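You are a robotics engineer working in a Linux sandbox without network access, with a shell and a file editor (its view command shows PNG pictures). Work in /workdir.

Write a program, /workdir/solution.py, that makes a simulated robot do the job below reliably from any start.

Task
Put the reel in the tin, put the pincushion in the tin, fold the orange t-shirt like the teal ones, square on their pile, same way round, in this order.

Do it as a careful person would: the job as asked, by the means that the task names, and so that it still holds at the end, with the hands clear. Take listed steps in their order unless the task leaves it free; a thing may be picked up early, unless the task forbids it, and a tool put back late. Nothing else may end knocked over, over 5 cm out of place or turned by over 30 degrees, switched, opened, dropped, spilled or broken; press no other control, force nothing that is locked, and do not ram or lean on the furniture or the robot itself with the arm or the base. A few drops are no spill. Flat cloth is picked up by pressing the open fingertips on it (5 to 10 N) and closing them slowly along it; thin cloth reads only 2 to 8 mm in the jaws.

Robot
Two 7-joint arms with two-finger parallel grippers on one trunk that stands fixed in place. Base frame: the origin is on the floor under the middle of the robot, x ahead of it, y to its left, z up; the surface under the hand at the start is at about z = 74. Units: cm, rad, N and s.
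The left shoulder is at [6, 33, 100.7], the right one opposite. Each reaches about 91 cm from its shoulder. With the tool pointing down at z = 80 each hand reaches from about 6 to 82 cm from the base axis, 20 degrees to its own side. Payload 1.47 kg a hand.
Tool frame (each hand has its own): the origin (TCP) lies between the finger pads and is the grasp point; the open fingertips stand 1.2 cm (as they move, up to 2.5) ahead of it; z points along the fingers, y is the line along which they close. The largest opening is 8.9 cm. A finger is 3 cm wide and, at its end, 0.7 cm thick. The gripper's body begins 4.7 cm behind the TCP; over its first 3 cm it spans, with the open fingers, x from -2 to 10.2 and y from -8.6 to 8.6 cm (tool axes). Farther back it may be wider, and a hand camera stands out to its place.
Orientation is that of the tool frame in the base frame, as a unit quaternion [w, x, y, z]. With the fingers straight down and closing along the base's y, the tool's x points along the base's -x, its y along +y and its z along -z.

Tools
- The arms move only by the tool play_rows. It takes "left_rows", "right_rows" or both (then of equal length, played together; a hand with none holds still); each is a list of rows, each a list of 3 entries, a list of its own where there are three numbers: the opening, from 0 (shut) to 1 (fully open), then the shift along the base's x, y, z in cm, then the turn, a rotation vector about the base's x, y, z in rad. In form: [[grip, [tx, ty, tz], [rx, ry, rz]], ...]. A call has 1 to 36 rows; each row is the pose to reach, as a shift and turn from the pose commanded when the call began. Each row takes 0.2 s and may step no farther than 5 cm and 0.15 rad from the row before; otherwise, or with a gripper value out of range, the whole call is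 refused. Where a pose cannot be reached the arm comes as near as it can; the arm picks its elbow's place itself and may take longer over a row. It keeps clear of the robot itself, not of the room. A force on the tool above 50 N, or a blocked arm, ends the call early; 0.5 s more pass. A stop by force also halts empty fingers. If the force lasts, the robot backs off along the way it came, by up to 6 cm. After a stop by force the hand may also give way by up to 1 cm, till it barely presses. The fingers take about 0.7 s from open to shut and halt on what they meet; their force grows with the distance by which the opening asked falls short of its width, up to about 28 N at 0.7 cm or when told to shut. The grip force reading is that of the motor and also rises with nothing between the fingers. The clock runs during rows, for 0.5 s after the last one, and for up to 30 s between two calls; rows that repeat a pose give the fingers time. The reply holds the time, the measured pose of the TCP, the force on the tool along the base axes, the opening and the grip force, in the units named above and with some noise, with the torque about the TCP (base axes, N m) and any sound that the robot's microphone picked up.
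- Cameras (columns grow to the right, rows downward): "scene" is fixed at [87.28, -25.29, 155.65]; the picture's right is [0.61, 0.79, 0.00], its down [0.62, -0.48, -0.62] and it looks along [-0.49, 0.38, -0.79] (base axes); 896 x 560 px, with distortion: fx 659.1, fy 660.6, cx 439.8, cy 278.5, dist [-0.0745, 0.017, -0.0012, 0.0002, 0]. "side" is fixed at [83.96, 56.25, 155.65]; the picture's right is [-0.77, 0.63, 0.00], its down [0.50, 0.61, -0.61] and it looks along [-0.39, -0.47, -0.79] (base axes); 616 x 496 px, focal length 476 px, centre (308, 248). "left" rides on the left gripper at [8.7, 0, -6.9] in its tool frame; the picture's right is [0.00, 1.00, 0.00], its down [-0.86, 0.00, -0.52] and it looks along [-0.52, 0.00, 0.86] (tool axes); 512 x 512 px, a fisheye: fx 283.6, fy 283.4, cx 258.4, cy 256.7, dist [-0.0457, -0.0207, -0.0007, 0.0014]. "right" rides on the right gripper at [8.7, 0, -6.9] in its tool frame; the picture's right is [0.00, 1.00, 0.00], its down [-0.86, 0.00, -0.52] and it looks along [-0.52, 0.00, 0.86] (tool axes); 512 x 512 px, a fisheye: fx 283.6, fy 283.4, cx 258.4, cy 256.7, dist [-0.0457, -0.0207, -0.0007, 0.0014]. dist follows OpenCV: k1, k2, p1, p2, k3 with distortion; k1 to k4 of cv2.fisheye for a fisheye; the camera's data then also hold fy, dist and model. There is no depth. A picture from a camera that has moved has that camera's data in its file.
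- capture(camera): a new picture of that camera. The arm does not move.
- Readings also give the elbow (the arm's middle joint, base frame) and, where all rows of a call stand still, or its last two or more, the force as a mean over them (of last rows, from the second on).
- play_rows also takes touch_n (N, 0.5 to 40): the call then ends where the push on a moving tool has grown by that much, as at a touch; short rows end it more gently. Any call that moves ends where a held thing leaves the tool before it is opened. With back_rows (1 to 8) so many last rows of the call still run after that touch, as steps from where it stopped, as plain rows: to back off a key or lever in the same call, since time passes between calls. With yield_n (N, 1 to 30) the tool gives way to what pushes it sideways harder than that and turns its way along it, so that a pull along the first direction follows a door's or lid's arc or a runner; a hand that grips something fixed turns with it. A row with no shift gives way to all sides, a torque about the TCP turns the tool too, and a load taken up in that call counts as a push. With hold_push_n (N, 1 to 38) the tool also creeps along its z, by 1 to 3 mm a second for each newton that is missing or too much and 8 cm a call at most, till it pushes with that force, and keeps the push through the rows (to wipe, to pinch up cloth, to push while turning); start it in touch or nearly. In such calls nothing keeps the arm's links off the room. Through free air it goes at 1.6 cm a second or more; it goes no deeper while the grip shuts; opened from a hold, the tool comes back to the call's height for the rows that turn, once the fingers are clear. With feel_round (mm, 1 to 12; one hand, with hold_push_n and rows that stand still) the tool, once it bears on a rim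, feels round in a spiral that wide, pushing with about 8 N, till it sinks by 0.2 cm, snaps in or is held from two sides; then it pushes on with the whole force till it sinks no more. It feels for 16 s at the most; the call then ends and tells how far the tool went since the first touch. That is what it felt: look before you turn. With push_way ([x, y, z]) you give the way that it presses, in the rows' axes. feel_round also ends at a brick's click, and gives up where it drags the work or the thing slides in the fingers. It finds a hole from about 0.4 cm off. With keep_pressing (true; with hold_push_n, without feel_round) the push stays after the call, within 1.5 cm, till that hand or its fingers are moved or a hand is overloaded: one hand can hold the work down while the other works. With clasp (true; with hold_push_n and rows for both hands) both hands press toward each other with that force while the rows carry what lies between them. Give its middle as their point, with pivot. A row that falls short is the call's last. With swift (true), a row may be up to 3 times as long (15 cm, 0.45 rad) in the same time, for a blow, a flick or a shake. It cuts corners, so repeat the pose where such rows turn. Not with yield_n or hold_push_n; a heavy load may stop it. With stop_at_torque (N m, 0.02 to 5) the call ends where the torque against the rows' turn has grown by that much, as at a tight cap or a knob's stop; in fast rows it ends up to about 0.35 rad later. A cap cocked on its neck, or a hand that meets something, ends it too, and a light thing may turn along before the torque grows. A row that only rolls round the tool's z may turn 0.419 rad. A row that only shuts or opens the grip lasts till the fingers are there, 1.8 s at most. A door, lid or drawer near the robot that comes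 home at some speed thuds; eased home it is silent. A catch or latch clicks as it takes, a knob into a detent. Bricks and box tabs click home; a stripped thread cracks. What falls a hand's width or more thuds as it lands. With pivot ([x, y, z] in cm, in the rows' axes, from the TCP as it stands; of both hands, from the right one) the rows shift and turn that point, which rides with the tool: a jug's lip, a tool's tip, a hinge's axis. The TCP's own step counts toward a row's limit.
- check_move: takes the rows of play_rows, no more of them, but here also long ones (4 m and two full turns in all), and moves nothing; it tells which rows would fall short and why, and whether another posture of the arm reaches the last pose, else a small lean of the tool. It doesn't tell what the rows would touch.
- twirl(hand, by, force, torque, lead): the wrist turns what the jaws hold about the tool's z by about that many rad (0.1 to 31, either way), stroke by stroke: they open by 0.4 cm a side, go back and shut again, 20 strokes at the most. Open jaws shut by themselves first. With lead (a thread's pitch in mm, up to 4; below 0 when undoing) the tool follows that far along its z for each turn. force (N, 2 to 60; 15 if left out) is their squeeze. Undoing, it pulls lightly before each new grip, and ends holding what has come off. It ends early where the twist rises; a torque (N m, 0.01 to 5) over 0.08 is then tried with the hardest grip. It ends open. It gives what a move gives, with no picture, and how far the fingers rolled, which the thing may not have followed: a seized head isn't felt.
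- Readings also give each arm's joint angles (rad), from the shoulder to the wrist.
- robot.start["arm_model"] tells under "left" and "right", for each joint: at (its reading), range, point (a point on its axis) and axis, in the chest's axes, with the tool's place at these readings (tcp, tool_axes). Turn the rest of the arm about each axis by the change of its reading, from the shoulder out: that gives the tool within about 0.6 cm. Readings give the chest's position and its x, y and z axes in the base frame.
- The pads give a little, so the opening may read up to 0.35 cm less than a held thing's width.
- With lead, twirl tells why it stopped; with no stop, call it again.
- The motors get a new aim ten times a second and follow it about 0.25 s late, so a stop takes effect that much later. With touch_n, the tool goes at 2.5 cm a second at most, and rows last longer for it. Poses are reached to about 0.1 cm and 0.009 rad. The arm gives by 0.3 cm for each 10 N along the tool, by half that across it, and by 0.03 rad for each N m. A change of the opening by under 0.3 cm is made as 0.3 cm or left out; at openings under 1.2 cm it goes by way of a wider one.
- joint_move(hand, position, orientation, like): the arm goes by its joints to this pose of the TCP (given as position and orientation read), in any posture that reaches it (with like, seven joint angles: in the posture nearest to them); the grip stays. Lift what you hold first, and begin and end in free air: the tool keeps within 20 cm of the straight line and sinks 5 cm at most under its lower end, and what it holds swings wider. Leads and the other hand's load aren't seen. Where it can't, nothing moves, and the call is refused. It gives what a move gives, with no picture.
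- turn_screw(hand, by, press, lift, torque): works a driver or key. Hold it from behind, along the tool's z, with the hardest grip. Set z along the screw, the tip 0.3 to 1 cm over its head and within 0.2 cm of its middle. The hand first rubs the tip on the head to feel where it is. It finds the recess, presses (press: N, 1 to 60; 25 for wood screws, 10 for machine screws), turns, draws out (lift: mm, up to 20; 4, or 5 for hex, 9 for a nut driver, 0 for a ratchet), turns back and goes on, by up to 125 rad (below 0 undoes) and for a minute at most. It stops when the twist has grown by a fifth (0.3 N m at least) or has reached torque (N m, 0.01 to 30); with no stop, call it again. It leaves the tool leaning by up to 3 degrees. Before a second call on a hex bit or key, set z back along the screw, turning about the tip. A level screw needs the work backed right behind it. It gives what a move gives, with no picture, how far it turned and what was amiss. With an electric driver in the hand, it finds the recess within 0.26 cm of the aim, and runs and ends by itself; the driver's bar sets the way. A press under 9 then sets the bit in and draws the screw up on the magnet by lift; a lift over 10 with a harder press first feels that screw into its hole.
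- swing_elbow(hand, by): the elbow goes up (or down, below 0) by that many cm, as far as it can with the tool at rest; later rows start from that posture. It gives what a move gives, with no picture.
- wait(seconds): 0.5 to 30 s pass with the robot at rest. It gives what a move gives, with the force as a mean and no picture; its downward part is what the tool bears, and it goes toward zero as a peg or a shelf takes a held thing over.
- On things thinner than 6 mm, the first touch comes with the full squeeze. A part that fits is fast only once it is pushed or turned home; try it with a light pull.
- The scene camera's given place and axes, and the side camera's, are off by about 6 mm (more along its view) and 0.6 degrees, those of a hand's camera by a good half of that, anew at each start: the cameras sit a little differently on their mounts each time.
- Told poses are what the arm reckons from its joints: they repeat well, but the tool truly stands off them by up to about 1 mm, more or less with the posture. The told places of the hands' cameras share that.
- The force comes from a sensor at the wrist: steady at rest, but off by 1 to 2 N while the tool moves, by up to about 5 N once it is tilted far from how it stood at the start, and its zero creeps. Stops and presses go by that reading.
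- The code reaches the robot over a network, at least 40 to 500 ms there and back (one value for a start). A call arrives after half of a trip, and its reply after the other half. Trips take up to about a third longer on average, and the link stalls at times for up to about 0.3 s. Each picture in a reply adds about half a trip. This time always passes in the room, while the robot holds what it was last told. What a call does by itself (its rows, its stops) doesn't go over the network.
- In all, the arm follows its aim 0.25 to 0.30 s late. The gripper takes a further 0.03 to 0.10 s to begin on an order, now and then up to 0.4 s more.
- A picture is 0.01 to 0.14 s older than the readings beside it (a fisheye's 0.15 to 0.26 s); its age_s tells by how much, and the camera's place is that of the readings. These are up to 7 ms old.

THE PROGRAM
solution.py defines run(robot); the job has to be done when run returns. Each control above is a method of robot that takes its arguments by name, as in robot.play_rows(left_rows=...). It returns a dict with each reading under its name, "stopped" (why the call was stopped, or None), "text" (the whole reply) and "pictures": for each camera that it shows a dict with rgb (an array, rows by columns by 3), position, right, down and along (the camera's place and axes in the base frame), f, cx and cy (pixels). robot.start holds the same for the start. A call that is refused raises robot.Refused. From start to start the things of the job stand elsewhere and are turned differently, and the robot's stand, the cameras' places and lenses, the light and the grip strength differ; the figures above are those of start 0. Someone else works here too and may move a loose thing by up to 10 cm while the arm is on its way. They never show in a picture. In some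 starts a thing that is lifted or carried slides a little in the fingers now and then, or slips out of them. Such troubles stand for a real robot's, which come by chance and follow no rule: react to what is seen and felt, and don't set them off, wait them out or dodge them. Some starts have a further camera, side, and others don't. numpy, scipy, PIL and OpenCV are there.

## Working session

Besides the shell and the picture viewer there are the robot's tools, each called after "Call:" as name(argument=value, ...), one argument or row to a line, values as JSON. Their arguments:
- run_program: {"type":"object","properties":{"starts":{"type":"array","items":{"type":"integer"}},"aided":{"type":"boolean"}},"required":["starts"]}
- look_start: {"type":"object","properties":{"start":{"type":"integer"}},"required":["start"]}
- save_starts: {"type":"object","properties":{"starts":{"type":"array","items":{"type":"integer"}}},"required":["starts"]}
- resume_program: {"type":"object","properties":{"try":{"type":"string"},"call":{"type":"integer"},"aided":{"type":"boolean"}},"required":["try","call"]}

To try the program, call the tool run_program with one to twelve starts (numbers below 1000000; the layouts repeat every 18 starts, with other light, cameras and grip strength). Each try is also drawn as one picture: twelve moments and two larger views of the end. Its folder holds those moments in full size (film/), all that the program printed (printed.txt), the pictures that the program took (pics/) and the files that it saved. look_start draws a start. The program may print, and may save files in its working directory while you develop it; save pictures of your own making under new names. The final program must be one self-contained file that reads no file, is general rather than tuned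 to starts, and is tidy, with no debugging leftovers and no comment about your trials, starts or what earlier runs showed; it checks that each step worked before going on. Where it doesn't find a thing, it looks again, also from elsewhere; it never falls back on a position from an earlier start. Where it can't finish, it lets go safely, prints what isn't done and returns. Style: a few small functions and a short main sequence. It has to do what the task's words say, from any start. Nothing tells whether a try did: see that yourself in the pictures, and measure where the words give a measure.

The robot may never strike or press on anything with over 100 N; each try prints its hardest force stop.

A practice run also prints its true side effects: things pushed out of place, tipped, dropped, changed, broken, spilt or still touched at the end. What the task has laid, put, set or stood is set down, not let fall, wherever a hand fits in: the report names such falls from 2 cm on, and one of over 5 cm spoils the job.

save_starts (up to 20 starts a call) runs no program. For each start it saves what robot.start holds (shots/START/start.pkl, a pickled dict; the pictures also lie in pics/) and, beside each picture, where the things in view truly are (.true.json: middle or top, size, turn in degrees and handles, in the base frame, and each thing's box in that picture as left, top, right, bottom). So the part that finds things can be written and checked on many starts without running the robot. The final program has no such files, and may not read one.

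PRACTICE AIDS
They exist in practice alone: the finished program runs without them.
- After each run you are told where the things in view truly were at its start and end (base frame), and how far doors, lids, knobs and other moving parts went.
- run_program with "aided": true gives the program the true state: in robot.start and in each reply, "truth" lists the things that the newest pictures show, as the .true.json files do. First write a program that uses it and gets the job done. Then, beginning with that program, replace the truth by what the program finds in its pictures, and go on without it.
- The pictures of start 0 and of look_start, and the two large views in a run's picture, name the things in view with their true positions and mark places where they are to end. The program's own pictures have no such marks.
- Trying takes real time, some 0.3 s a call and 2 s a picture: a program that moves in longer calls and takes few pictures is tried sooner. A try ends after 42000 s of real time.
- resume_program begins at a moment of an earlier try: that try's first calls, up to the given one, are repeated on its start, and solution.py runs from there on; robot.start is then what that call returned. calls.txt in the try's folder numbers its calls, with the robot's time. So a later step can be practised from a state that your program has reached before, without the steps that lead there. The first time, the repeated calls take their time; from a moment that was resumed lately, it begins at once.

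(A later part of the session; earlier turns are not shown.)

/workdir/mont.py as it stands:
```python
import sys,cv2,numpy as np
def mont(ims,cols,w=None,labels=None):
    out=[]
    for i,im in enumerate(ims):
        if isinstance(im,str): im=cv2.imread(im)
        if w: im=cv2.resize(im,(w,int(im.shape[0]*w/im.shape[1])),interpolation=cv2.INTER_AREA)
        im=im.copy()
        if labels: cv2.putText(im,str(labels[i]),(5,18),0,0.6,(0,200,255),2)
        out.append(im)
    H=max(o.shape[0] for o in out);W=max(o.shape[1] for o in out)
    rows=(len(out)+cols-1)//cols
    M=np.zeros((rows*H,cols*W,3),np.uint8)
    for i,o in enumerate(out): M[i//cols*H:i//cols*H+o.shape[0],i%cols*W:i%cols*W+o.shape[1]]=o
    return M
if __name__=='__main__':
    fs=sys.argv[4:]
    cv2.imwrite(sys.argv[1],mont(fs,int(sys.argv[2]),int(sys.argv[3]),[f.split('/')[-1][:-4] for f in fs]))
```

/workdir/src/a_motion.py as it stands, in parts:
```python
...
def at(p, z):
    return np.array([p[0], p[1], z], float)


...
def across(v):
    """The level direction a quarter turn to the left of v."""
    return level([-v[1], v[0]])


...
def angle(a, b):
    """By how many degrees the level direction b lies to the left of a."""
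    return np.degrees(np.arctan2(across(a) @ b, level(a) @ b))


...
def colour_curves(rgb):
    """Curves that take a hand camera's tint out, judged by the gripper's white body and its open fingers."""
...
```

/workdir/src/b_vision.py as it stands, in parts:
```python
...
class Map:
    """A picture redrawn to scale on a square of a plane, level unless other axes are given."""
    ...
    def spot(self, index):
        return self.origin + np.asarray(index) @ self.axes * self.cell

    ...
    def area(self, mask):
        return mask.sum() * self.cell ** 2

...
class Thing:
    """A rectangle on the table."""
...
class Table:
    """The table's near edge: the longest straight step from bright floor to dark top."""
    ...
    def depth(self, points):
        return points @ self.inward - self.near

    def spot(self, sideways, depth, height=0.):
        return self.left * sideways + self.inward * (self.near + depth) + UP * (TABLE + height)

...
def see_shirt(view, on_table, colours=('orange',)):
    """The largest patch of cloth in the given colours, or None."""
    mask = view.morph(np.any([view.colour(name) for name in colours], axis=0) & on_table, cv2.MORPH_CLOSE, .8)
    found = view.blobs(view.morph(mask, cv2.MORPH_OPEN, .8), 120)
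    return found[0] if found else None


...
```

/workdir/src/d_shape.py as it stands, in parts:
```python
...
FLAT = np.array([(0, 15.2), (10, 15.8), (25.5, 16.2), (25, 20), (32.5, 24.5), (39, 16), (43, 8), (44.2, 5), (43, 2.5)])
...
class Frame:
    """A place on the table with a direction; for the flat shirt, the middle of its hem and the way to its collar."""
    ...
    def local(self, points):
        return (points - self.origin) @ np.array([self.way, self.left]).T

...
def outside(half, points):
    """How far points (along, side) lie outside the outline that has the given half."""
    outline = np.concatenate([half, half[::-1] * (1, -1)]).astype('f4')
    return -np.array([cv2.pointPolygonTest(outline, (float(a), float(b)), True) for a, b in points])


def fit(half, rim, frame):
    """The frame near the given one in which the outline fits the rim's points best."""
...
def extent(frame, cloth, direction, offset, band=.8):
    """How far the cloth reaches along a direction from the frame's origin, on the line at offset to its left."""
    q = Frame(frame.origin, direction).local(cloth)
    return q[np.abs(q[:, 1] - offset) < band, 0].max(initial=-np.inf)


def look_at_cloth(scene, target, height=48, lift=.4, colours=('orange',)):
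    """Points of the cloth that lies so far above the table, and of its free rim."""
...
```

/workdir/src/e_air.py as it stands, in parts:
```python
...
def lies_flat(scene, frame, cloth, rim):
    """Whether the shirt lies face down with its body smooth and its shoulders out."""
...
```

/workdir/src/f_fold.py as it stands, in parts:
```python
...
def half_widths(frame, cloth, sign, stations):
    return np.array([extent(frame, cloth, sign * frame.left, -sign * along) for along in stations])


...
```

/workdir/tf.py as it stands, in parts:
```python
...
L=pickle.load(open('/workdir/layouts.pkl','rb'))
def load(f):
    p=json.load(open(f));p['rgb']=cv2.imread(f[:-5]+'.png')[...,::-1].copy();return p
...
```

Call:
run_program(
  starts=[112,130,146,147,148,149,150,151,152,153,154,155],
  aided=false,
)

```text
start 112: the program ran to its end; ended at 428 s after 198 calls; force stops 0; side effects: order tee on the floor; picture: runs/025_start112/film.png
truly, at the start (base frame, cm): reel middle [71.8, -35.7, 75.5], turned 11.0 degrees; mending tin top [74.6, -16.7, 74.4], turned -87.0 degrees; pincushion middle [41.1, -47.3, 75.6], turned 77.0 degrees; orange t-shirt middle [57.5, -54.3, 76.6], its own corners (two of the hem, then the upper outer ends) [[58.1, -56.2, 74.1], [60.6, -50.0, 74.1], [62.1, -46.0, 74.5], [55.6, -64.1, 74.1]], the middle of its top edge [66.7, -47.4, 74.1], 24% lying open; tin middle [74.6, -16.7, 75.7], turned -87.0 degrees; folded teal t-shirt middle [46.5, -79.6, 77.1], turned -160.0 degrees
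truly, at the end (base frame, cm): reel middle [72.4, -17.0, 75.9], turned -86.0 degrees; mending tin top [75.0, -16.1, 74.4], turned -87.0 degrees; pincushion middle [78.0, -15.8, 76.0], turned 102.0 degrees; orange t-shirt middle [41.5, -29.7, 1.6], its own corners (two of the hem, then the upper outer ends) [[48.9, -36.6, 1.0], [44.9, -35.1, 0.2], [40.2, -40.6, 1.5], [51.2, -23.0, 0.1]], the middle of its top edge [31.7, -22.1, 0.3], 32% lying open
Not done: fold the shirt onto the pile (the shirt was not found).

start 130: the program ran to its end; ended at 503 s after 233 calls; force stops 2, the hardest at 84 N; side effects: none; picture: runs/025_start130/film.png
truly, at the start (base frame, cm): reel middle [71.8, -35.7, 75.5], turned 11.0 degrees; mending tin top [74.6, -16.7, 74.4], turned -87.0 degrees; pincushion middle [41.1, -47.3, 75.6], turned 77.0 degrees; orange t-shirt middle [57.5, -54.3, 76.6], its own corners (two of the hem, then the upper outer ends) [[58.1, -56.2, 74.1], [60.6, -50.0, 74.1], [62.1, -46.0, 74.5], [55.6, -64.1, 74.1]], the middle of its top edge [66.7, -47.4, 74.1], 24% lying open; tin middle [74.6, -16.7, 75.7], turned -87.0 degrees; folded teal t-shirt middle [46.5, -79.6, 77.1], turned -160.0 degrees; folded teal t-shirt middle [46.4, -80.4, 75.0], turned -162.0 degrees
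truly, at the end (base frame, cm): reel middle [71.8, -13.6, 75.9], turned 97.0 degrees; mending tin top [74.8, -15.8, 74.4], turned -86.0 degrees; pincushion middle [77.6, -15.0, 76.0], turned 107.0 degrees; orange t-shirt middle [71.9, -33.6, 75.0], its own corners (two of the hem, then the upper outer ends) [[47.7, -39.2, 74.8], [70.2, -54.7, 74.2], [90.6, -37.5, 74.1], [66.7, -15.9, 74.1]], the middle of its top edge [82.5, -31.1, 74.2], 63% lying open
Not done: fold the shirt onto the pile (the shirt was not found).

start 146: the program ran to its end; ended at 462 s after 208 calls; force stops 0; side effects: none; picture: runs/025_start146/film.png
truly, at the start (base frame, cm): reel middle [61.8, -15.5, 75.5], turned -164.0 degrees; mending tin top [76.4, -19.0, 74.4], turned 63.0 degrees; pincushion middle [43.1, -32.5, 75.6], turned 130.0 degrees; orange t-shirt middle [60.2, -41.2, 76.6], its own corners (two of the hem, then the upper outer ends) [[60.9, -43.0, 74.1], [62.6, -36.5, 74.1], [63.7, -32.4, 74.5], [59.7, -51.1, 74.1]], the middle of its top edge [68.3, -33.0, 74.1], 24% lying open
truly, at the end (base frame, cm): reel middle [72.4, -17.9, 75.9], turned -115.0 degrees; mending tin top [76.5, -18.1, 74.4], turned 64.0 degrees; pincushion middle [79.1, -19.3, 76.0], turned 102.0 degrees; orange t-shirt middle [43.4, -74.0, 79.5], its own corners (two of the hem, then the upper outer ends) [[47.9, -81.1, 79.7], [43.8, -81.6, 80.1], [42.9, -77.6, 79.5], [42.9, -80.6, 80.7]], the middle of its top edge [48.2, -82.7, 78.3], 25% lying open

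start 147: the program ran to its end; ended at 340 s after 187 calls; force stops 0; side effects: none; picture: runs/025_start147/film.png
truly, at the start (base frame, cm): reel middle [61.2, 46.0, 75.5], turned -117.0 degrees; mending tin top [64.0, 59.9, 74.4], turned 62.0 degrees; pincushion middle [48.2, 16.1, 75.6], turned -102.0 degrees; orange t-shirt middle [70.2, 22.0, 76.6], its own corners (two of the hem, then the upper outer ends) [[71.7, 20.8, 74.1], [70.4, 27.4, 74.1], [69.6, 31.5, 74.5], [73.9, 12.9, 74.1]], the middle of its top edge [74.1, 32.9, 74.1], 24% lying open; folded teal t-shirt middle [73.3, -0.4, 77.1], turned -70.0 degrees; folded teal t-shirt middle [74.6, -0.5, 75.0], turned -73.0 degrees; tin middle [64.0, 59.9, 75.7], turned 62.0 degrees
truly, at the end (base frame, cm): reel middle [61.9, 61.8, 75.9], turned 62.0 degrees; mending tin top [64.0, 59.9, 74.4], turned 62.0 degrees; pincushion middle [66.7, 59.4, 76.0], turned -108.0 degrees; orange t-shirt middle [72.1, -1.3, 79.3], its own corners (two of the hem, then the upper outer ends) [[77.8, 2.6, 79.2], [77.0, -1.2, 79.4], [78.5, -1.1, 78.4], [75.9, -1.9, 80.2]], the middle of its top edge [84.0, 1.8, 78.3], 30% lying open

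start 148: the program ran to its end; ended at 328 s after 166 calls; force stops 2, the hardest at 88 N; side effects: none; picture: runs/025_start148/film.png
truly, at the start (base frame, cm): reel middle [71.8, -35.7, 75.5], turned 11.0 degrees; mending tin top [74.6, -16.7, 74.4], turned -87.0 degrees; pincushion middle [41.1, -47.3, 75.6], turned 77.0 degrees; orange t-shirt middle [57.5, -54.3, 76.6], its own corners (two of the hem, then the upper outer ends) [[58.1, -56.2, 74.1], [60.6, -50.0, 74.1], [62.1, -46.0, 74.5], [55.6, -64.1, 74.1]], the middle of its top edge [66.7, -47.4, 74.1], 24% lying open; tin middle [74.6, -16.7, 75.7], turned -87.0 degrees; folded teal t-shirt middle [46.5, -79.6, 77.1], turned -160.0 degrees
truly, at the end (base frame, cm): reel middle [71.4, -14.7, 75.9], turned 97.0 degrees; mending tin top [74.7, -16.0, 74.4], turned -87.0 degrees; pincushion middle [77.6, -15.6, 76.0], turned 103.0 degrees; orange t-shirt middle [44.5, -55.8, 76.2], its own corners (two of the hem, then the upper outer ends) [[41.2, -55.5, 79.4], [53.9, -70.6, 78.4], [56.3, -66.8, 74.1], [35.5, -43.3, 74.1]], the middle of its top edge [42.6, -54.6, 74.2], 29% lying open
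Not done: fold the shirt onto the pile (the shirt was not found).

start 149: the program ran to its end; ended at 338 s after 184 calls; force stops 0; side effects: none; picture: runs/025_start149/film.png
truly, at the start (base frame, cm): reel middle [56.3, 12.7, 75.5], turned 171.0 degrees; mending tin top [69.9, 34.1, 74.4], turned -158.0 degrees; pincushion middle [60.6, -5.0, 75.6], turned 107.0 degrees; orange t-shirt middle [75.4, 12.3, 76.6], its own corners (two of the hem, then the upper outer ends) [[77.3, 12.4, 74.1], [71.9, 16.3, 74.1], [68.4, 18.8, 74.5], [84.4, 8.2, 74.1]], the middle of its top edge [70.8, 22.9, 74.1], 24% lying open; tin middle [69.9, 34.1, 75.7], turned -158.0 degrees
truly, at the end (base frame, cm): reel middle [72.0, 32.2, 75.9], turned 20.0 degrees; mending tin top [70.2, 34.5, 74.4], turned -158.0 degrees; pincushion middle [69.3, 38.1, 76.0], turned 76.0 degrees; orange t-shirt middle [78.6, -20.2, 79.6], its own corners (two of the hem, then the upper outer ends) [[85.0, -13.2, 78.5], [86.4, -20.1, 80.3], [83.2, -28.9, 77.4], [82.0, -18.5, 78.9]], the middle of its top edge [88.0, -19.0, 78.3], 27% lying open

start 150: the program ran to its end; ended at 400 s after 182 calls; force stops 0; side effects: none; picture: runs/025_start150/film.png
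truly, at the start (base frame, cm): reel middle [56.4, 30.9, 75.5], turned 159.0 degrees; mending tin top [53.6, 16.2, 74.4], turned -92.0 degrees; pincushion middle [60.6, -36.5, 75.6], turned -68.0 degrees; orange t-shirt middle [68.4, -8.5, 76.6], its own corners (two of the hem, then the upper outer ends) [[70.0, -9.5, 74.1], [67.8, -3.2, 74.1], [66.5, 0.8, 74.5], [73.3, -17.1, 74.1]], the middle of its top edge [70.8, 2.7, 74.1], 24% lying open; tin middle [53.6, 16.2, 75.7], turned -92.0 degrees
truly, at the end (base frame, cm): reel middle [50.1, 18.3, 75.9], turned 90.0 degrees; mending tin top [53.7, 17.4, 74.4], turned -92.0 degrees; pincushion middle [56.8, 17.5, 76.0], turned -62.0 degrees; orange t-shirt middle [77.4, -36.1, 79.4], its own corners (two of the hem, then the upper outer ends) [[85.0, -35.5, 79.9], [84.0, -38.1, 80.8], [78.3, -45.0, 79.2], [82.1, -36.2, 78.9]], the middle of its top edge [87.9, -37.4, 78.3], 28% lying open

start 151: the program ran to its end; ended at 345 s after 186 calls; force stops 0; side effects: none; picture: runs/025_start151/film.png
truly, at the start (base frame, cm): reel middle [51.0, 28.7, 75.5], turned 43.0 degrees; mending tin top [54.7, 47.5, 74.4], turned -63.0 degrees; pincushion middle [48.4, -28.3, 75.6], turned -25.0 degrees; orange t-shirt middle [62.7, 9.2, 76.6], its own corners (two of the hem, then the upper outer ends) [[64.4, 8.4, 74.1], [61.3, 14.3, 74.1], [59.2, 18.0, 74.5], [68.9, 1.5, 74.1]], the middle of its top edge [63.2, 20.7, 74.1], 24% lying open; tin middle [54.7, 47.5, 75.7], turned -63.0 degrees; folded teal t-shirt middle [69.1, -16.2, 77.1], turned -110.0 degrees; folded teal t-shirt middle [69.6, -16.9, 75.0], turned -113.0 degrees
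truly, at the end (base frame, cm): reel middle [52.4, 46.3, 75.9], turned 116.0 degrees; mending tin top [54.7, 47.5, 74.4], turned -63.0 degrees; pincushion middle [57.3, 48.7, 76.0], turned 57.0 degrees; orange t-shirt middle [67.5, -16.2, 79.3], its own corners (two of the hem, then the upper outer ends) [[73.8, -18.3, 79.2], [72.0, -24.0, 79.1], [72.8, -17.3, 79.3], [66.3, -16.6, 78.8]], the middle of its top edge [77.9, -17.6, 78.3], 32% lying open

start 152: the program ran to its end; ended at 322 s after 188 calls; force stops 0; side effects: none; picture: runs/025_start152/film.png
truly, at the start (base frame, cm): reel middle [61.9, 41.8, 75.5], turned -68.0 degrees; mending tin top [60.4, 58.0, 74.4], turned 94.0 degrees; pincushion middle [57.5, 9.3, 75.6], turned 101.0 degrees; orange t-shirt middle [78.4, 22.1, 76.6], its own corners (two of the hem, then the upper outer ends) [[80.3, 22.2, 74.1], [74.9, 26.2, 74.1], [71.5, 28.7, 74.5], [87.3, 17.8, 74.1]], the middle of its top edge [73.9, 32.7, 74.1], 24% lying open; tin middle [60.4, 58.0, 75.7], turned 94.0 degrees; folded teal t-shirt middle [76.4, -2.6, 77.1], turned -56.0 degrees
truly, at the end (base frame, cm): reel middle [57.7, 57.4, 75.9], turned -85.0 degrees; mending tin top [60.4, 58.0, 74.4], turned 94.0 degrees; pincushion middle [63.4, 58.2, 76.0], turned 129.0 degrees; orange t-shirt middle [75.1, -4.9, 79.3], its own corners (two of the hem, then the upper outer ends) [[80.3, 2.0, 79.1], [82.4, -3.2, 79.6], [81.8, -13.5, 77.7], [81.2, -4.7, 79.6]], the middle of its top edge [85.3, -0.7, 78.3], 30% lying open

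start 153: the program ran to its end; ended at 350 s after 176 calls; force stops 0; side effects: none; picture: runs/025_start153/film.png
truly, at the start (base frame, cm): reel middle [56.4, 5.2, 75.5], turned -156.0 degrees; mending tin top [76.8, 24.8, 74.4], turned -76.0 degrees; pincushion middle [50.7, -24.4, 75.6], turned -67.0 degrees; orange t-shirt middle [69.3, -17.7, 76.6], its own corners (two of the hem, then the upper outer ends) [[71.1, -18.0, 74.1], [66.8, -12.9, 74.1], [64.0, -9.7, 74.5], [77.1, -23.8, 74.1]], the middle of its top edge [67.3, -6.3, 74.1], 24% lying open; tin middle [76.8, 24.8, 75.7], turned -76.0 degrees
truly, at the end (base frame, cm): reel middle [73.7, 24.1, 75.9], turned -76.0 degrees; mending tin top [76.9, 24.8, 74.4], turned -76.0 degrees; pincushion middle [79.8, 25.6, 76.0], turned 2.0 degrees; orange t-shirt middle [63.2, -42.0, 79.5], its own corners (two of the hem, then the upper outer ends) [[70.6, -35.5, 78.4], [72.4, -40.6, 79.2], [67.6, -47.5, 79.1], [65.9, -40.8, 79.4]], the middle of its top edge [73.2, -38.6, 78.5], 27% lying open

start 154: the program ran to its end; ended at 356 s after 186 calls; force stops 0; side effects: none; picture: runs/025_start154/film.png
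truly, at the start (base frame, cm): reel middle [56.6, 22.7, 75.5], turned 9.0 degrees; mending tin top [65.3, 52.8, 74.4], turned -82.0 degrees; pincushion middle [55.7, 4.4, 75.6], turned -2.0 degrees; orange t-shirt middle [72.2, 21.5, 76.6], its own corners (two of the hem, then the upper outer ends) [[74.1, 21.1, 74.1], [69.7, 26.2, 74.1], [66.9, 29.3, 74.5], [80.0, 15.4, 74.1]], the middle of its top edge [70.1, 32.7, 74.1], 24% lying open
truly, at the end (base frame, cm): reel middle [63.0, 52.8, 75.9], turned 98.0 degrees; mending tin top [65.4, 52.9, 74.4], turned -82.0 degrees; pincushion middle [68.3, 53.6, 76.0], turned 36.0 degrees; orange t-shirt middle [73.6, -20.9, 79.4], its own corners (two of the hem, then the upper outer ends) [[79.0, -20.4, 80.8], [77.9, -22.8, 79.0], [79.8, -23.8, 78.7], [73.1, -21.5, 79.4]], the middle of its top edge [85.9, -19.7, 77.0], 31% lying open

start 155: the program ran to its end; ended at 415 s after 211 calls; force stops 0; side effects: none; picture: runs/025_start155/film.png
truly, at the start (base frame, cm): reel middle [60.6, -30.7, 75.5], turned 53.0 degrees; mending tin top [71.3, -22.1, 74.4], turned 60.0 degrees; pincushion middle [30.5, -47.6, 75.6], turned -128.0 degrees; orange t-shirt middle [55.5, -46.8, 76.6], its own corners (two of the hem, then the upper outer ends) [[56.1, -48.5, 74.1], [58.3, -42.2, 74.1], [59.7, -38.2, 74.5], [54.1, -56.5, 74.1]], the middle of its top edge [64.3, -39.4, 74.1], 24% lying open; folded teal t-shirt middle [37.5, -73.2, 77.1], turned -143.0 degrees; folded teal t-shirt middle [37.1, -74.8, 75.0], turned -146.0 degrees
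truly, at the end (base frame, cm): reel middle [69.9, -18.2, 75.9], turned 67.0 degrees; mending tin top [72.0, -21.2, 74.4], turned 59.0 degrees; pincushion middle [75.8, -22.8, 76.0], turned -133.0 degrees; orange t-shirt middle [37.5, -71.9, 79.5], its own corners (two of the hem, then the upper outer ends) [[42.4, -76.2, 79.3], [41.5, -77.8, 79.3], [39.3, -79.9, 79.2], [37.5, -78.3, 80.1]], the middle of its top edge [47.4, -79.0, 78.3], 26% lying open
```

```bash
cd /workdir && md5sum solution.py; python3 fin.py view/a.png 025 146 147 149 150 151 152 153 154 155; for s in 112 130 148; do echo == $s; ls runs/025_start$s/pics | grep png | tr '\n' ' '; echo; grep -v 'play_rows$\|capture$' runs/025_start$s/calls.txt | cut -c1-200; done
```

```text
557896455b357f9620ca271fcf860f1f  solution.py
== 112
000_left.png 000_right.png 000_scene.png 000_side.png 004_left.png 005_right.png 007_right.png 009_right.png 012_right.png 013_right.png 015_right.png 022_right.png 030_right.png 032_right.png 034_right.png 037_right.png 039_right.png 040_right.png 042_right.png 049_right.png 058_right.png 060_right.png 062_left.png 065_right.png 068_left.png 070_right.png 073_right.png 075_right.png 078_right.png 080_right.png 089_right.png 092_left.png 094_right.png 096_right.png 104_right.png 111_right.png 113_right.png 120_right.png 130_right.png 139_right.png 149_right.png 151_right.png 157_right.png 163_right.png 165_right.png 172_right.png 174_right.png 179_right.png 182_right.png 185_right.png 187_right.png 193_right.png 195_right.png 197_right.png 200_left.png 203_right.png 205_left.png 209_right.png 211_right.png 214_left.png 216_right.png 218_left.png 220_right.png 222_right.png 225_right.png 227_right.png 234_right.png 
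1 3.5 s joint_move
2 7.0 s joint_move
165 360.1 s swing_elbow
171 370.8 s joint_move
172 372.7 s joint_move
== 130
000_left.png 000_right.png 000_scene.png 000_side.png 004_left.png 005_right.png 007_right.png 010_right.png 012_right.png 013_right.png 015_right.png 023_right.png 032_right.png 034_right.png 036_right.png 039_right.png 041_right.png 042_right.png 044_right.png 051_right.png 060_right.png 062_right.png 065_left.png 067_right.png 070_left.png 072_right.png 075_right.png 077_right.png 079_right.png 082_right.png 090_right.png 093_left.png 095_right.png 097_right.png 106_right.png 113_right.png 115_right.png 122_right.png 132_right.png 146_right.png 160_right.png 169_right.png 181_right.png 183_right.png 185_right.png 187_right.png 189_left.png 192_right.png 194_left.png 196_right.png 198_right.png 201_left.png 204_right.png 206_left.png 208_right.png 214_right.png 220_right.png 222_right.png 229_right.png 238_right.png 240_right.png 242_left.png 244_right.png 247_left.png 249_right.png 251_right.png 254_left.png 256_right.png 258_left.png 261_right.png 263_right.png 265_right.png 267_right.png 275_right.png 
1 3.5 s joint_move
2 7.0 s joint_move
139 280.6 s swing_elbow
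== 148
000_left.png 000_right.png 000_scene.png 000_side.png 004_left.png 005_right.png 007_right.png 009_right.png 012_right.png 013_right.png 015_right.png 022_right.png 031_right.png 033_right.png 035_right.png 038_right.png 040_right.png 041_right.png 043_right.png 050_right.png 059_right.png 061_right.png 064_right.png 066_right.png 069_right.png 071_right.png 080_right.png 083_left.png 085_right.png 087_right.png 095_right.png 102_right.png 104_right.png 111_right.png 121_right.png 130_right.png 133_right.png 135_left.png 137_right.png 139_left.png 142_right.png 144_right.png 147_left.png 149_right.png 152_left.png 154_right.png 156_right.png 159_right.png 161_right.png 163_left.png 165_right.png 168_left.png 170_right.png 172_right.png 176_left.png 179_right.png 181_left.png 183_right.png 185_right.png 188_right.png 190_right.png 198_right.png 
1 3.5 s joint_move
2 7.1 s joint_move
144 282.4 s swing_elbow
```

View /workdir/view/a.png

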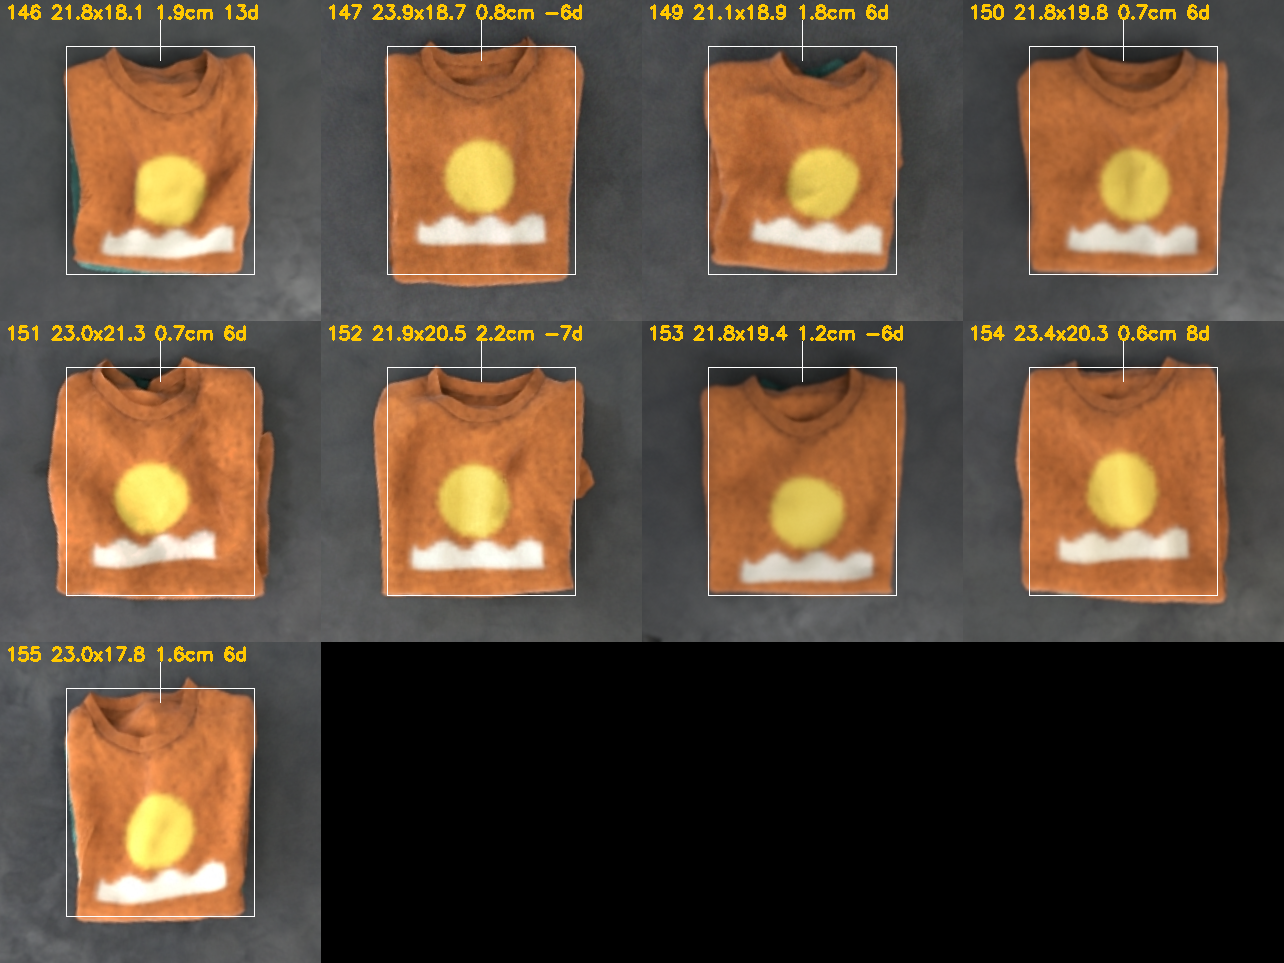

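View /workdir/runs/025_start148/film.png

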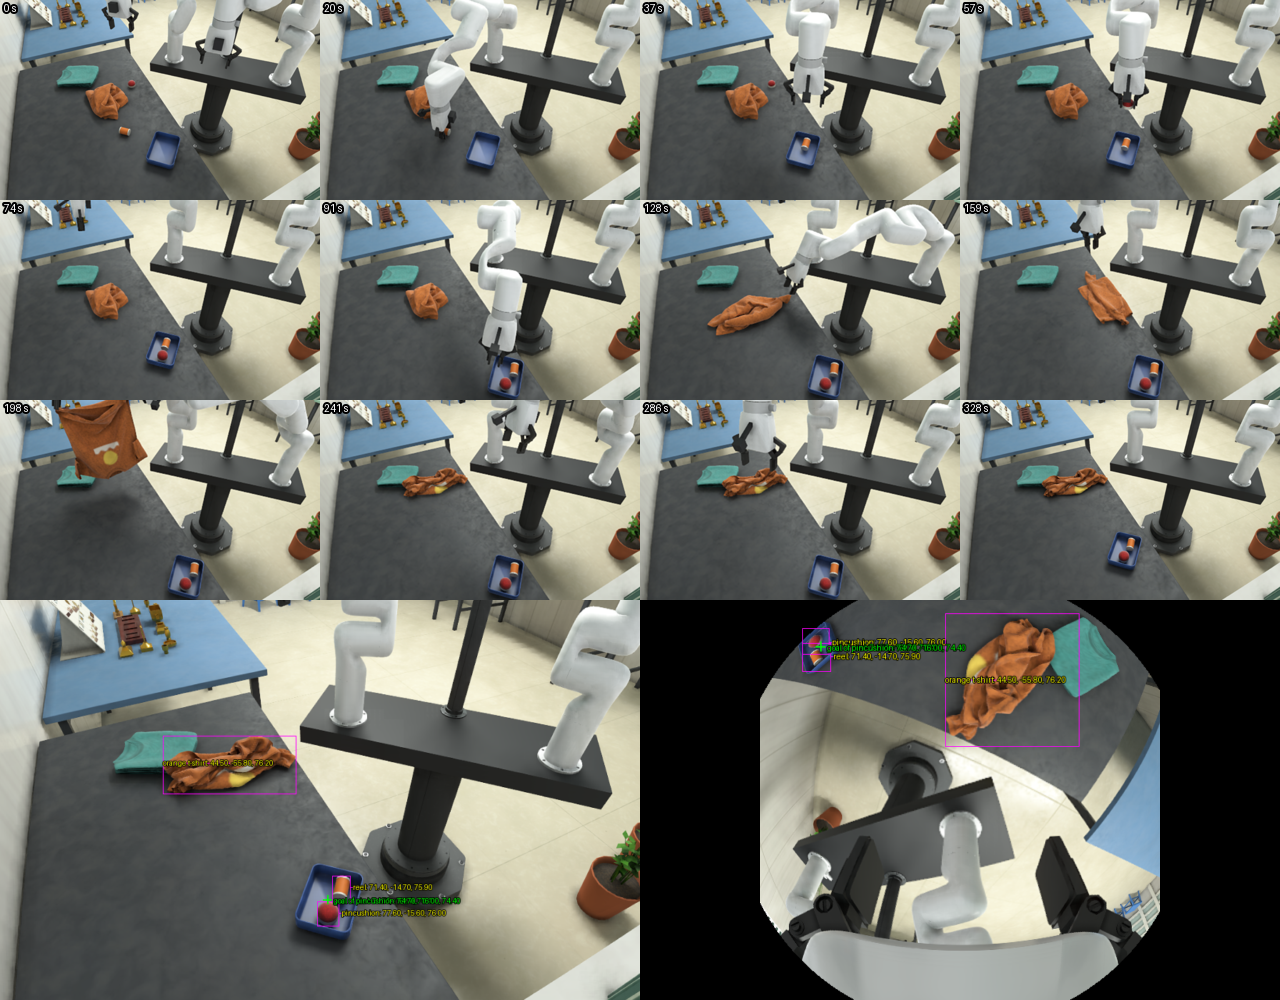

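```bash
cd /workdir && cat > v76.py <<'E'
import sys,cv2,json
from tf import *
from mont import mont
def o(f,half=42,c=(58,-35,74.5),n=160):
    p=load('runs/025_start'+f+'.json');p['jaws']=8.88
    return Map(p,np.array(c,float),half,half/n,rows=(-1,0,0),columns=(0,-1,0)).rgb[...,::-1].copy()
fs=['112/pics/104_right','112/pics/111_right','112/pics/113_right','112/pics/120_right','112/pics/130_right','112/pics/139_right','112/pics/149_right','112/pics/151_right',
'130/pics/106_right','130/pics/113_right','130/pics/122_right','130/pics/132_right','130/pics/146_right','130/pics/160_right','130/pics/169_right','130/pics/181_right',
'148/pics/095_right','148/pics/102_right','148/pics/111_right','148/pics/121_right','148/pics/130_right']
fs=sys.argv[1:] or fs
cv2.imwrite('view/a.png',mont([o(f,n=110) for f in fs],6,None,[f.replace('/pics/',' ')[:8] for f in fs]))
E
python3 v76.py 112/pics/120_right 112/pics/130_right 112/pics/139_right 112/pics/149_right 112/pics/157_right 112/pics/174_right 130/pics/122_right 130/pics/132_right 130/pics/146_right 130/pics/160_right 130/pics/169_right 130/pics/181_right 148/pics/111_right 148/pics/121_right 148/pics/130_right; sed -n 88,112p runs/025_start148/calls.txt | tr '\n' ';'
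```

```text
88 159.5 s play_rows;89 159.6 s capture;90 164.2 s play_rows;91 165.7 s play_rows;92 167.2 s play_rows;93 173.5 s play_rows;94 178.1 s play_rows;95 179.9 s play_rows;96 185.5 s play_rows;97 185.7 s capture;98 190.5 s play_rows;99 192.0 s play_rows;100 193.5 s play_rows;101 197.8 s play_rows;102 199.2 s play_rows;103 201.0 s play_rows;104 207.4 s play_rows;105 207.6 s capture;106 210.1 s play_rows;107 210.2 s capture;108 212.8 s play_rows;109 212.9 s capture;110 215.6 s play_rows;111 215.7 s capture;112 220.5 s play_rows;
```

View /workdir/view/a.png

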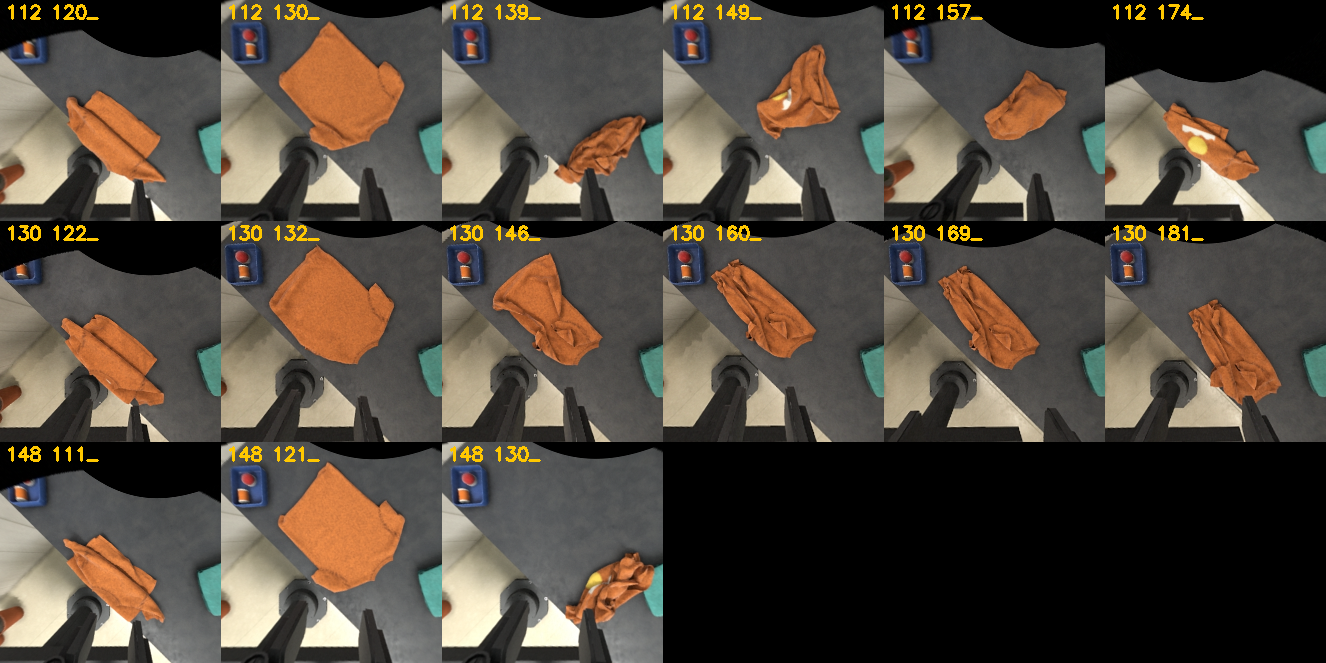

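```bash
cd /workdir && cat tf.py | head -40; cat > t25.py <<'E'
from tf import *
from mont import mont
import types
ims=[];labs=[]
def prep(f):
    p=load(f);p['jaws']=4.4;d=f.rsplit('/',1)[0];h=f[:-5].split('_')[-1]
    p['rgb']=cv2.LUT(p['rgb'],colour_curves(load(d+'/000_'+h+'.json')['rgb']));return p
for a in sys.argv[1:]:
    run,s,n=a.split(':');o=L[int(s)%18];p=prep(f'runs/{run}_start{s}/pics/{n}_right.json')
    tb=Table.__new__(Table);tb.inward=o['inward'];tb.near=o['near'];tb.left=across(tb.inward)
    sc=types.SimpleNamespace(table=tb,picture=p,view=lambda *a:p,last={'tin':Thing(np.array([82.5,-5.4,77]),np.array([0,1.,0]),13,10)})
    lane=Frame(tb.spot(39,23),-tb.left)
    cloth,rim=look_at_cloth(sc,lane.spot(24))
    fr=fit(FLAT,rim,lane);q=fr.local(rim);body=np.abs(outside(FLAT,q[q[:,0]<22]))
    print(a,lies_flat(sc,fr,cloth,rim),len(body),np.percentile(body,85).round(2),[round(extent(fr,cloth,fr.way,s,2),1) for s in(-6,6)],'s%.1f d%.1f a%.0f'%(fr.origin@tb.left,tb.depth(fr.origin),angle(tb.inward,fr.way)),[half_widths(fr,cloth,s,range(24,37)).max().round(1) for s in(1,-1)])
    v=Map(p,at(fr.spot(22),74.4),30,.15,rows=fr.way,columns=fr.left);im=v.rgb[...,::-1].copy()
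    P=np.concatenate([FLAT,FLAT[::-1]*(1,-1)]);cv2.polylines(im,[((P-(22,0)+30)/.15)[:,::-1].astype(int)],True,(255,255,255),1);ims.append(im);labs.append(a)
cv2.imwrite('view/a.png',mont(ims,3,None,labs))
E
python3 t25.py 025:112:130 025:148:121 025:130:132
```

```text
"""tf.py out pattern... : flat pictures with the fitted outline"""
import sys,os,glob,json,pickle,numpy as np,cv2,re
from mont import mont
G={};src=''.join(open(f).read() for f in sorted(glob.glob('/workdir/src/[a-z]_*.py')));exec(src,G);globals().update({k:v for k,v in G.items() if k[0]!='_'})
L=pickle.load(open('/workdir/layouts.pkl','rb'))
def load(f):
    p=json.load(open(f));p['rgb']=cv2.imread(f[:-5]+'.png')[...,::-1].copy();return p
class Sc:
    def view(s,*a):return s.picture
def flats(pats):
  for d in sum([sorted(glob.glob('/workdir/runs/'+p)) for p in pats],[]):
    s=int(d.split('start')[1]);o=L[s%18];fs=sorted(glob.glob(d+'/c[0-9]*t.json'))
    ms=[f for f in fs if 'lay_out' in ' '.join(json.load(open(f))['who'])]
    if not ms: continue
    p=load(ms[-1]);T=p['truth']
    if not T: continue
    sc=Sc();sc.picture=p;tb=sc.table=Table.__new__(Table);tb.inward=o['inward'];tb.left=across(tb.inward);tb.near=o['near'];sc.last={'tin':Thing(np.array([0,0,0.]),tb.inward,1,1)}
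    oc=np.array(T['own_corners']);h=(oc[0]+oc[1])/2;tf=Frame(h,np.array(T['neck'])-h)
    cloth,rim=look_at_cloth(sc,tf.spot(22))
    yield s,sc,p,T,tf,cloth,rim
if __name__=='__main__':
  ims=[];labs=[]
  for s,sc,p,T,tf,cloth,rim in flats(sys.argv[2:]):
    fr=fit(FLAT,rim,tf)
    if 'aim_at_collar' in G: fr=aim_at_collar(fr,cloth)
    v=Map(p,at(fr.spot(21),74.4),28,.25,rows=fr.way,columns=fr.left);im=v.rgb[...,::-1].copy()
    px=lambda q:tuple(((np.array(q)-v.origin)@v.axes.T/v.cell).astype(int)[::-1].tolist())
    ol=np.concatenate([FLAT,FLAT[::-1]*(1,-1)])
    cv2.polylines(im,[np.array([px(fr.spot(*q)) for q in ol])],True,(255,255,255),1)
    cv2.line(im,px(fr.spot(30)),px(fr.spot(48)),(255,255,255),1);cv2.circle(im,px(T['neck']),3,(255,0,0),-1)
    print(s,np.round(fr.local(np.array(T['neck'])),1),end='; ')
    ims.append(im);labs.append(str(s))
  cv2.imwrite(sys.argv[1],mont(ims,7,None,labs))
025:112:130 False 92 2.87 [np.float64(44.1), np.float64(43.9)] s39.9 d23.8 a-94 [np.float64(21.1), np.float64(20.9)]
025:148:121 True 90 1.88 [np.float64(44.4), np.float64(43.9)] s39.8 d23.4 a-91 [np.float64(20.3), np.float64(21.2)]
025:130:132 True 88 1.47 [np.float64(44.0), np.float64(44.1)] s42.5 d21.0 a-95 [np.float64(21.0), np.float64(16.3)]
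```

View /workdir/view/a.png

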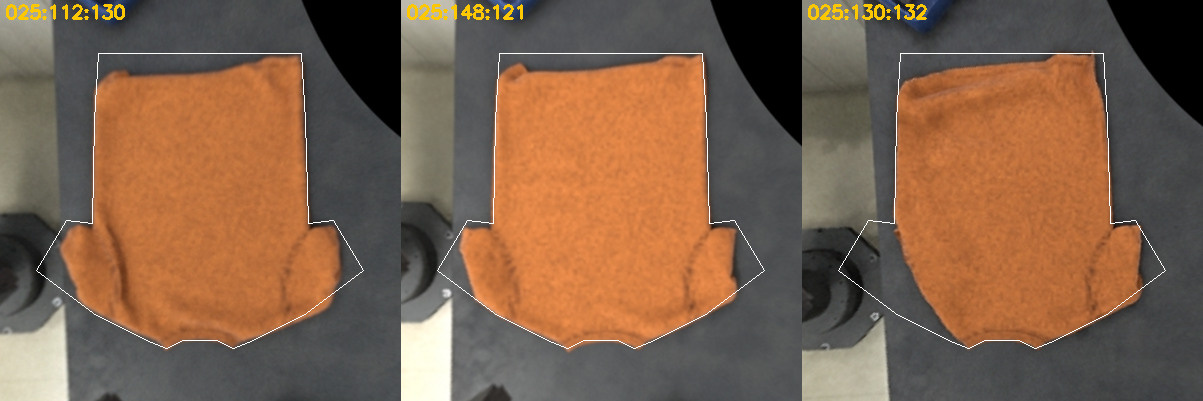

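View /workdir/runs/025_start130/film.png

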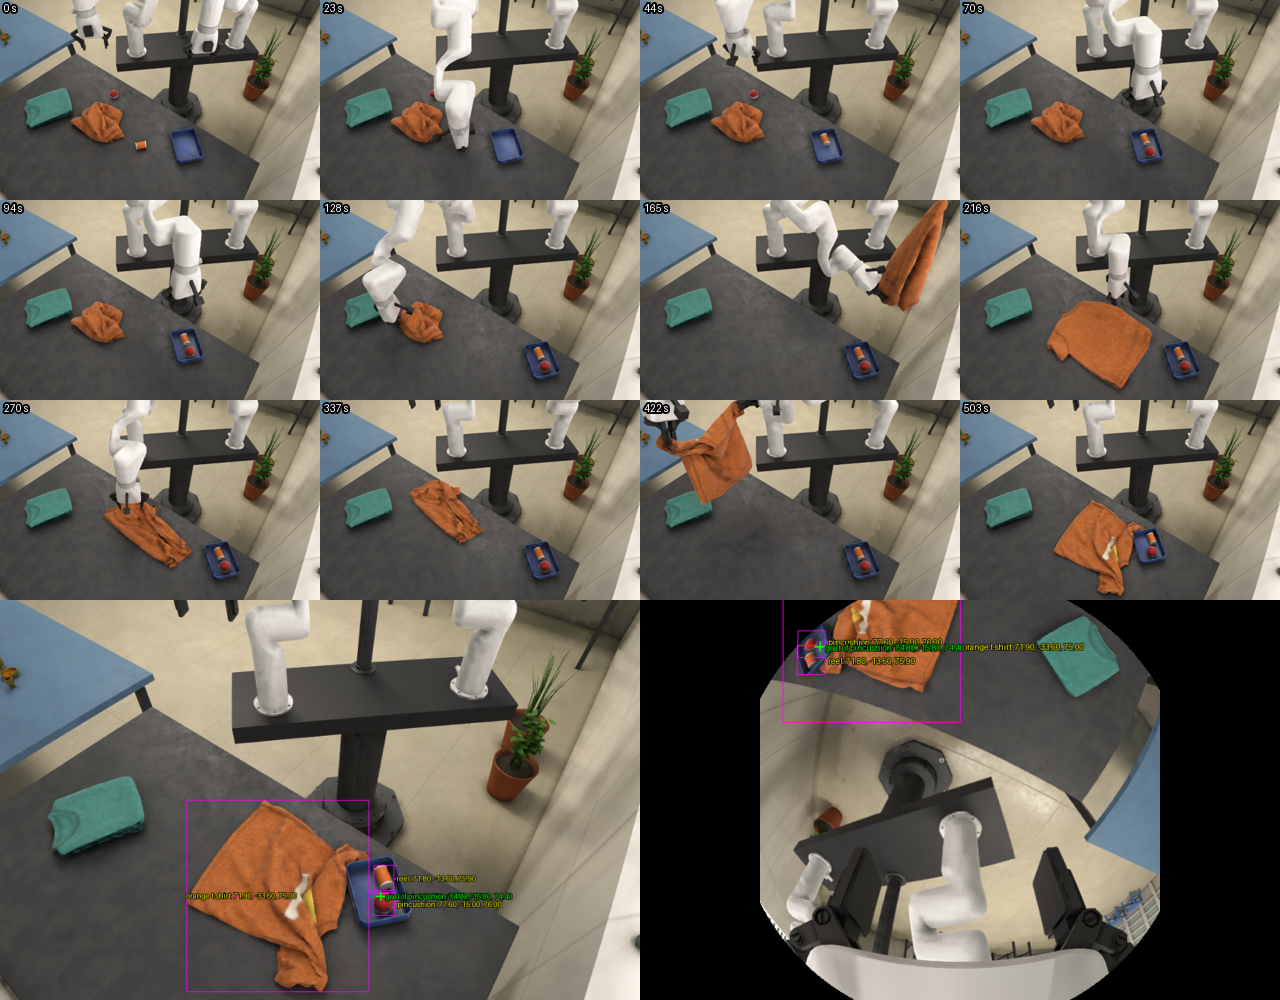

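```bash
cd /workdir && for d in runs/024_start*; do echo $d $(stat -c %y $d/c003_left.png | cut -c12-16) $(stat -c %y $d/log.txt | cut -c12-16) $(grep -o 't=[0-9.]* r=[0-9]*' $d/log.txt | awk -F'[= ]' '{if(!a&&$2>80){a=$2":"$4} if(!b&&$2>200){b=$2":"$4}; c=$2":"$4} END{print a,b,c}'); done; nproc; uptime; sed -n 102,122p runs/025_start112/calls.txt | tr '\n' ';'; echo; sed -n 185,206p runs/025_start130/calls.txt | tr '\n' ';'; for r in 019_start58 018_start40 017_start22 024_start92 024_start83; do ls runs/$r/pics | grep png | sed -n 25,48p | tr '\n' ' ' >/dev/null; done
cat > t26.py <<'E'
from tf import *
from mont import mont
import types
ims=[];labs=[]
def pics(d):
    fs=sorted([f for f in glob.glob(d+'/pics/*_right.json') if 'true' not in f],key=lambda f:int(f.split('/')[-1].split('_')[0]))
    return fs
for a in sys.argv[1:]:
    run,s=a.split(':');o=L[int(s)%18];d=f'runs/{run}_start{s}'
    tb=Table.__new__(Table);tb.inward=o['inward'];tb.near=o['near'];tb.left=across(tb.inward)
    fs=pics(d);cur=colour_curves(load(fs[0])['rgb']);prev=None
    for f in fs[8:]:
        p=load(f);p['jaws']=4.4;p['rgb']=cv2.LUT(p['rgb'],cur)
        v=Map(p,tb.spot(15,22,.4),40,.4);m=see_shirt(v,v.seen)
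        if m is not None and v.area(m)>1050 and p['position'][2]>112 and p['along'][2]<-.9: break
        prev=p
    for q,c,w in((prev,tb.spot(8,11,.4),-tb.inward),(p,tb.spot(18,23,.4),-tb.left)):
        ims.append(cv2.convertScaleAbs(Map(q,c,28,28/110,rows=w,columns=across(w)).rgb[...,::-1].copy(),alpha=1.15));labs.append(f'{s} L{int(s)%18}')
cv2.imwrite('view/a.png',mont(ims,6,None,labs))
E
python3 t26.py 025:112 025:130 025:148 019:58 018:40 017:22 016:4 025:146 025:155 024:92 024:110 024:101
```

```text
runs/024_start101 05:03 06:57 81.9:339 201.1:3571 378.4:6851
runs/024_start105 05:03 06:44 80.6:333 201.3:3128 375.6:6075
runs/024_start106 05:02 07:30 80.5:367 203.5:4830 389.1:8916
runs/024_start110 05:03 07:04 82.2:328 202.5:3299 410.1:7311
runs/024_start72 05:02 06:40 81.6:337 200.3:3668 320.5:5888
runs/024_start75 05:03 06:41 81.6:312 201.9:3148 366.9:5921
runs/024_start76 05:02 08:17 84.7:341 203.4:3644 556.5:11740
runs/024_start83 05:03 06:57 81.1:340 201.7:3088 384.8:6878
runs/024_start85 05:03 06:33 81.6:310 200.9:3334 328.7:5425
runs/024_start92 05:02 06:59 82.1:338 201.6:3405 388.8:7051
runs/024_start94 05:02 08:15 80.5:352 203.5:3700 557.0:11620
runs/024_start98 05:02 06:56 82.1:315 206.5:3175 419.0:6851
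2
 11:20:02 up 1 day, 15:39,  0 users,  load average: 0.07, 0.05, 0.01
102 190.3 s play_rows;103 192.8 s play_rows;104 199.0 s play_rows;105 199.1 s capture;106 203.3 s play_rows;107 204.8 s play_rows;108 206.2 s play_rows;109 210.3 s play_rows;110 212.6 s play_rows;111 215.0 s play_rows;112 220.8 s play_rows;113 220.9 s capture;114 226.6 s play_rows;115 228.0 s play_rows;116 229.7 s play_rows;117 233.3 s play_rows;118 236.9 s play_rows;119 239.3 s play_rows;120 245.2 s play_rows;121 245.3 s capture;122 246.4 s play_rows;
185 388.6 s play_rows;186 396.6 s play_rows;187 397.5 s play_rows;188 399.2 s play_rows;189 406.4 s play_rows;190 406.6 s capture;191 412.0 s play_rows;192 413.5 s play_rows;193 415.2 s play_rows;194 422.2 s play_rows;195 426.5 s play_rows;196 429.1 s play_rows;197 435.4 s play_rows;198 435.6 s capture;199 437.0 s play_rows;200 437.2 s capture;201 439.5 s play_rows;202 439.8 s capture;203 441.9 s play_rows;204 442.1 s capture;205 447.0 s play_rows;206 447.2 s capture;
```

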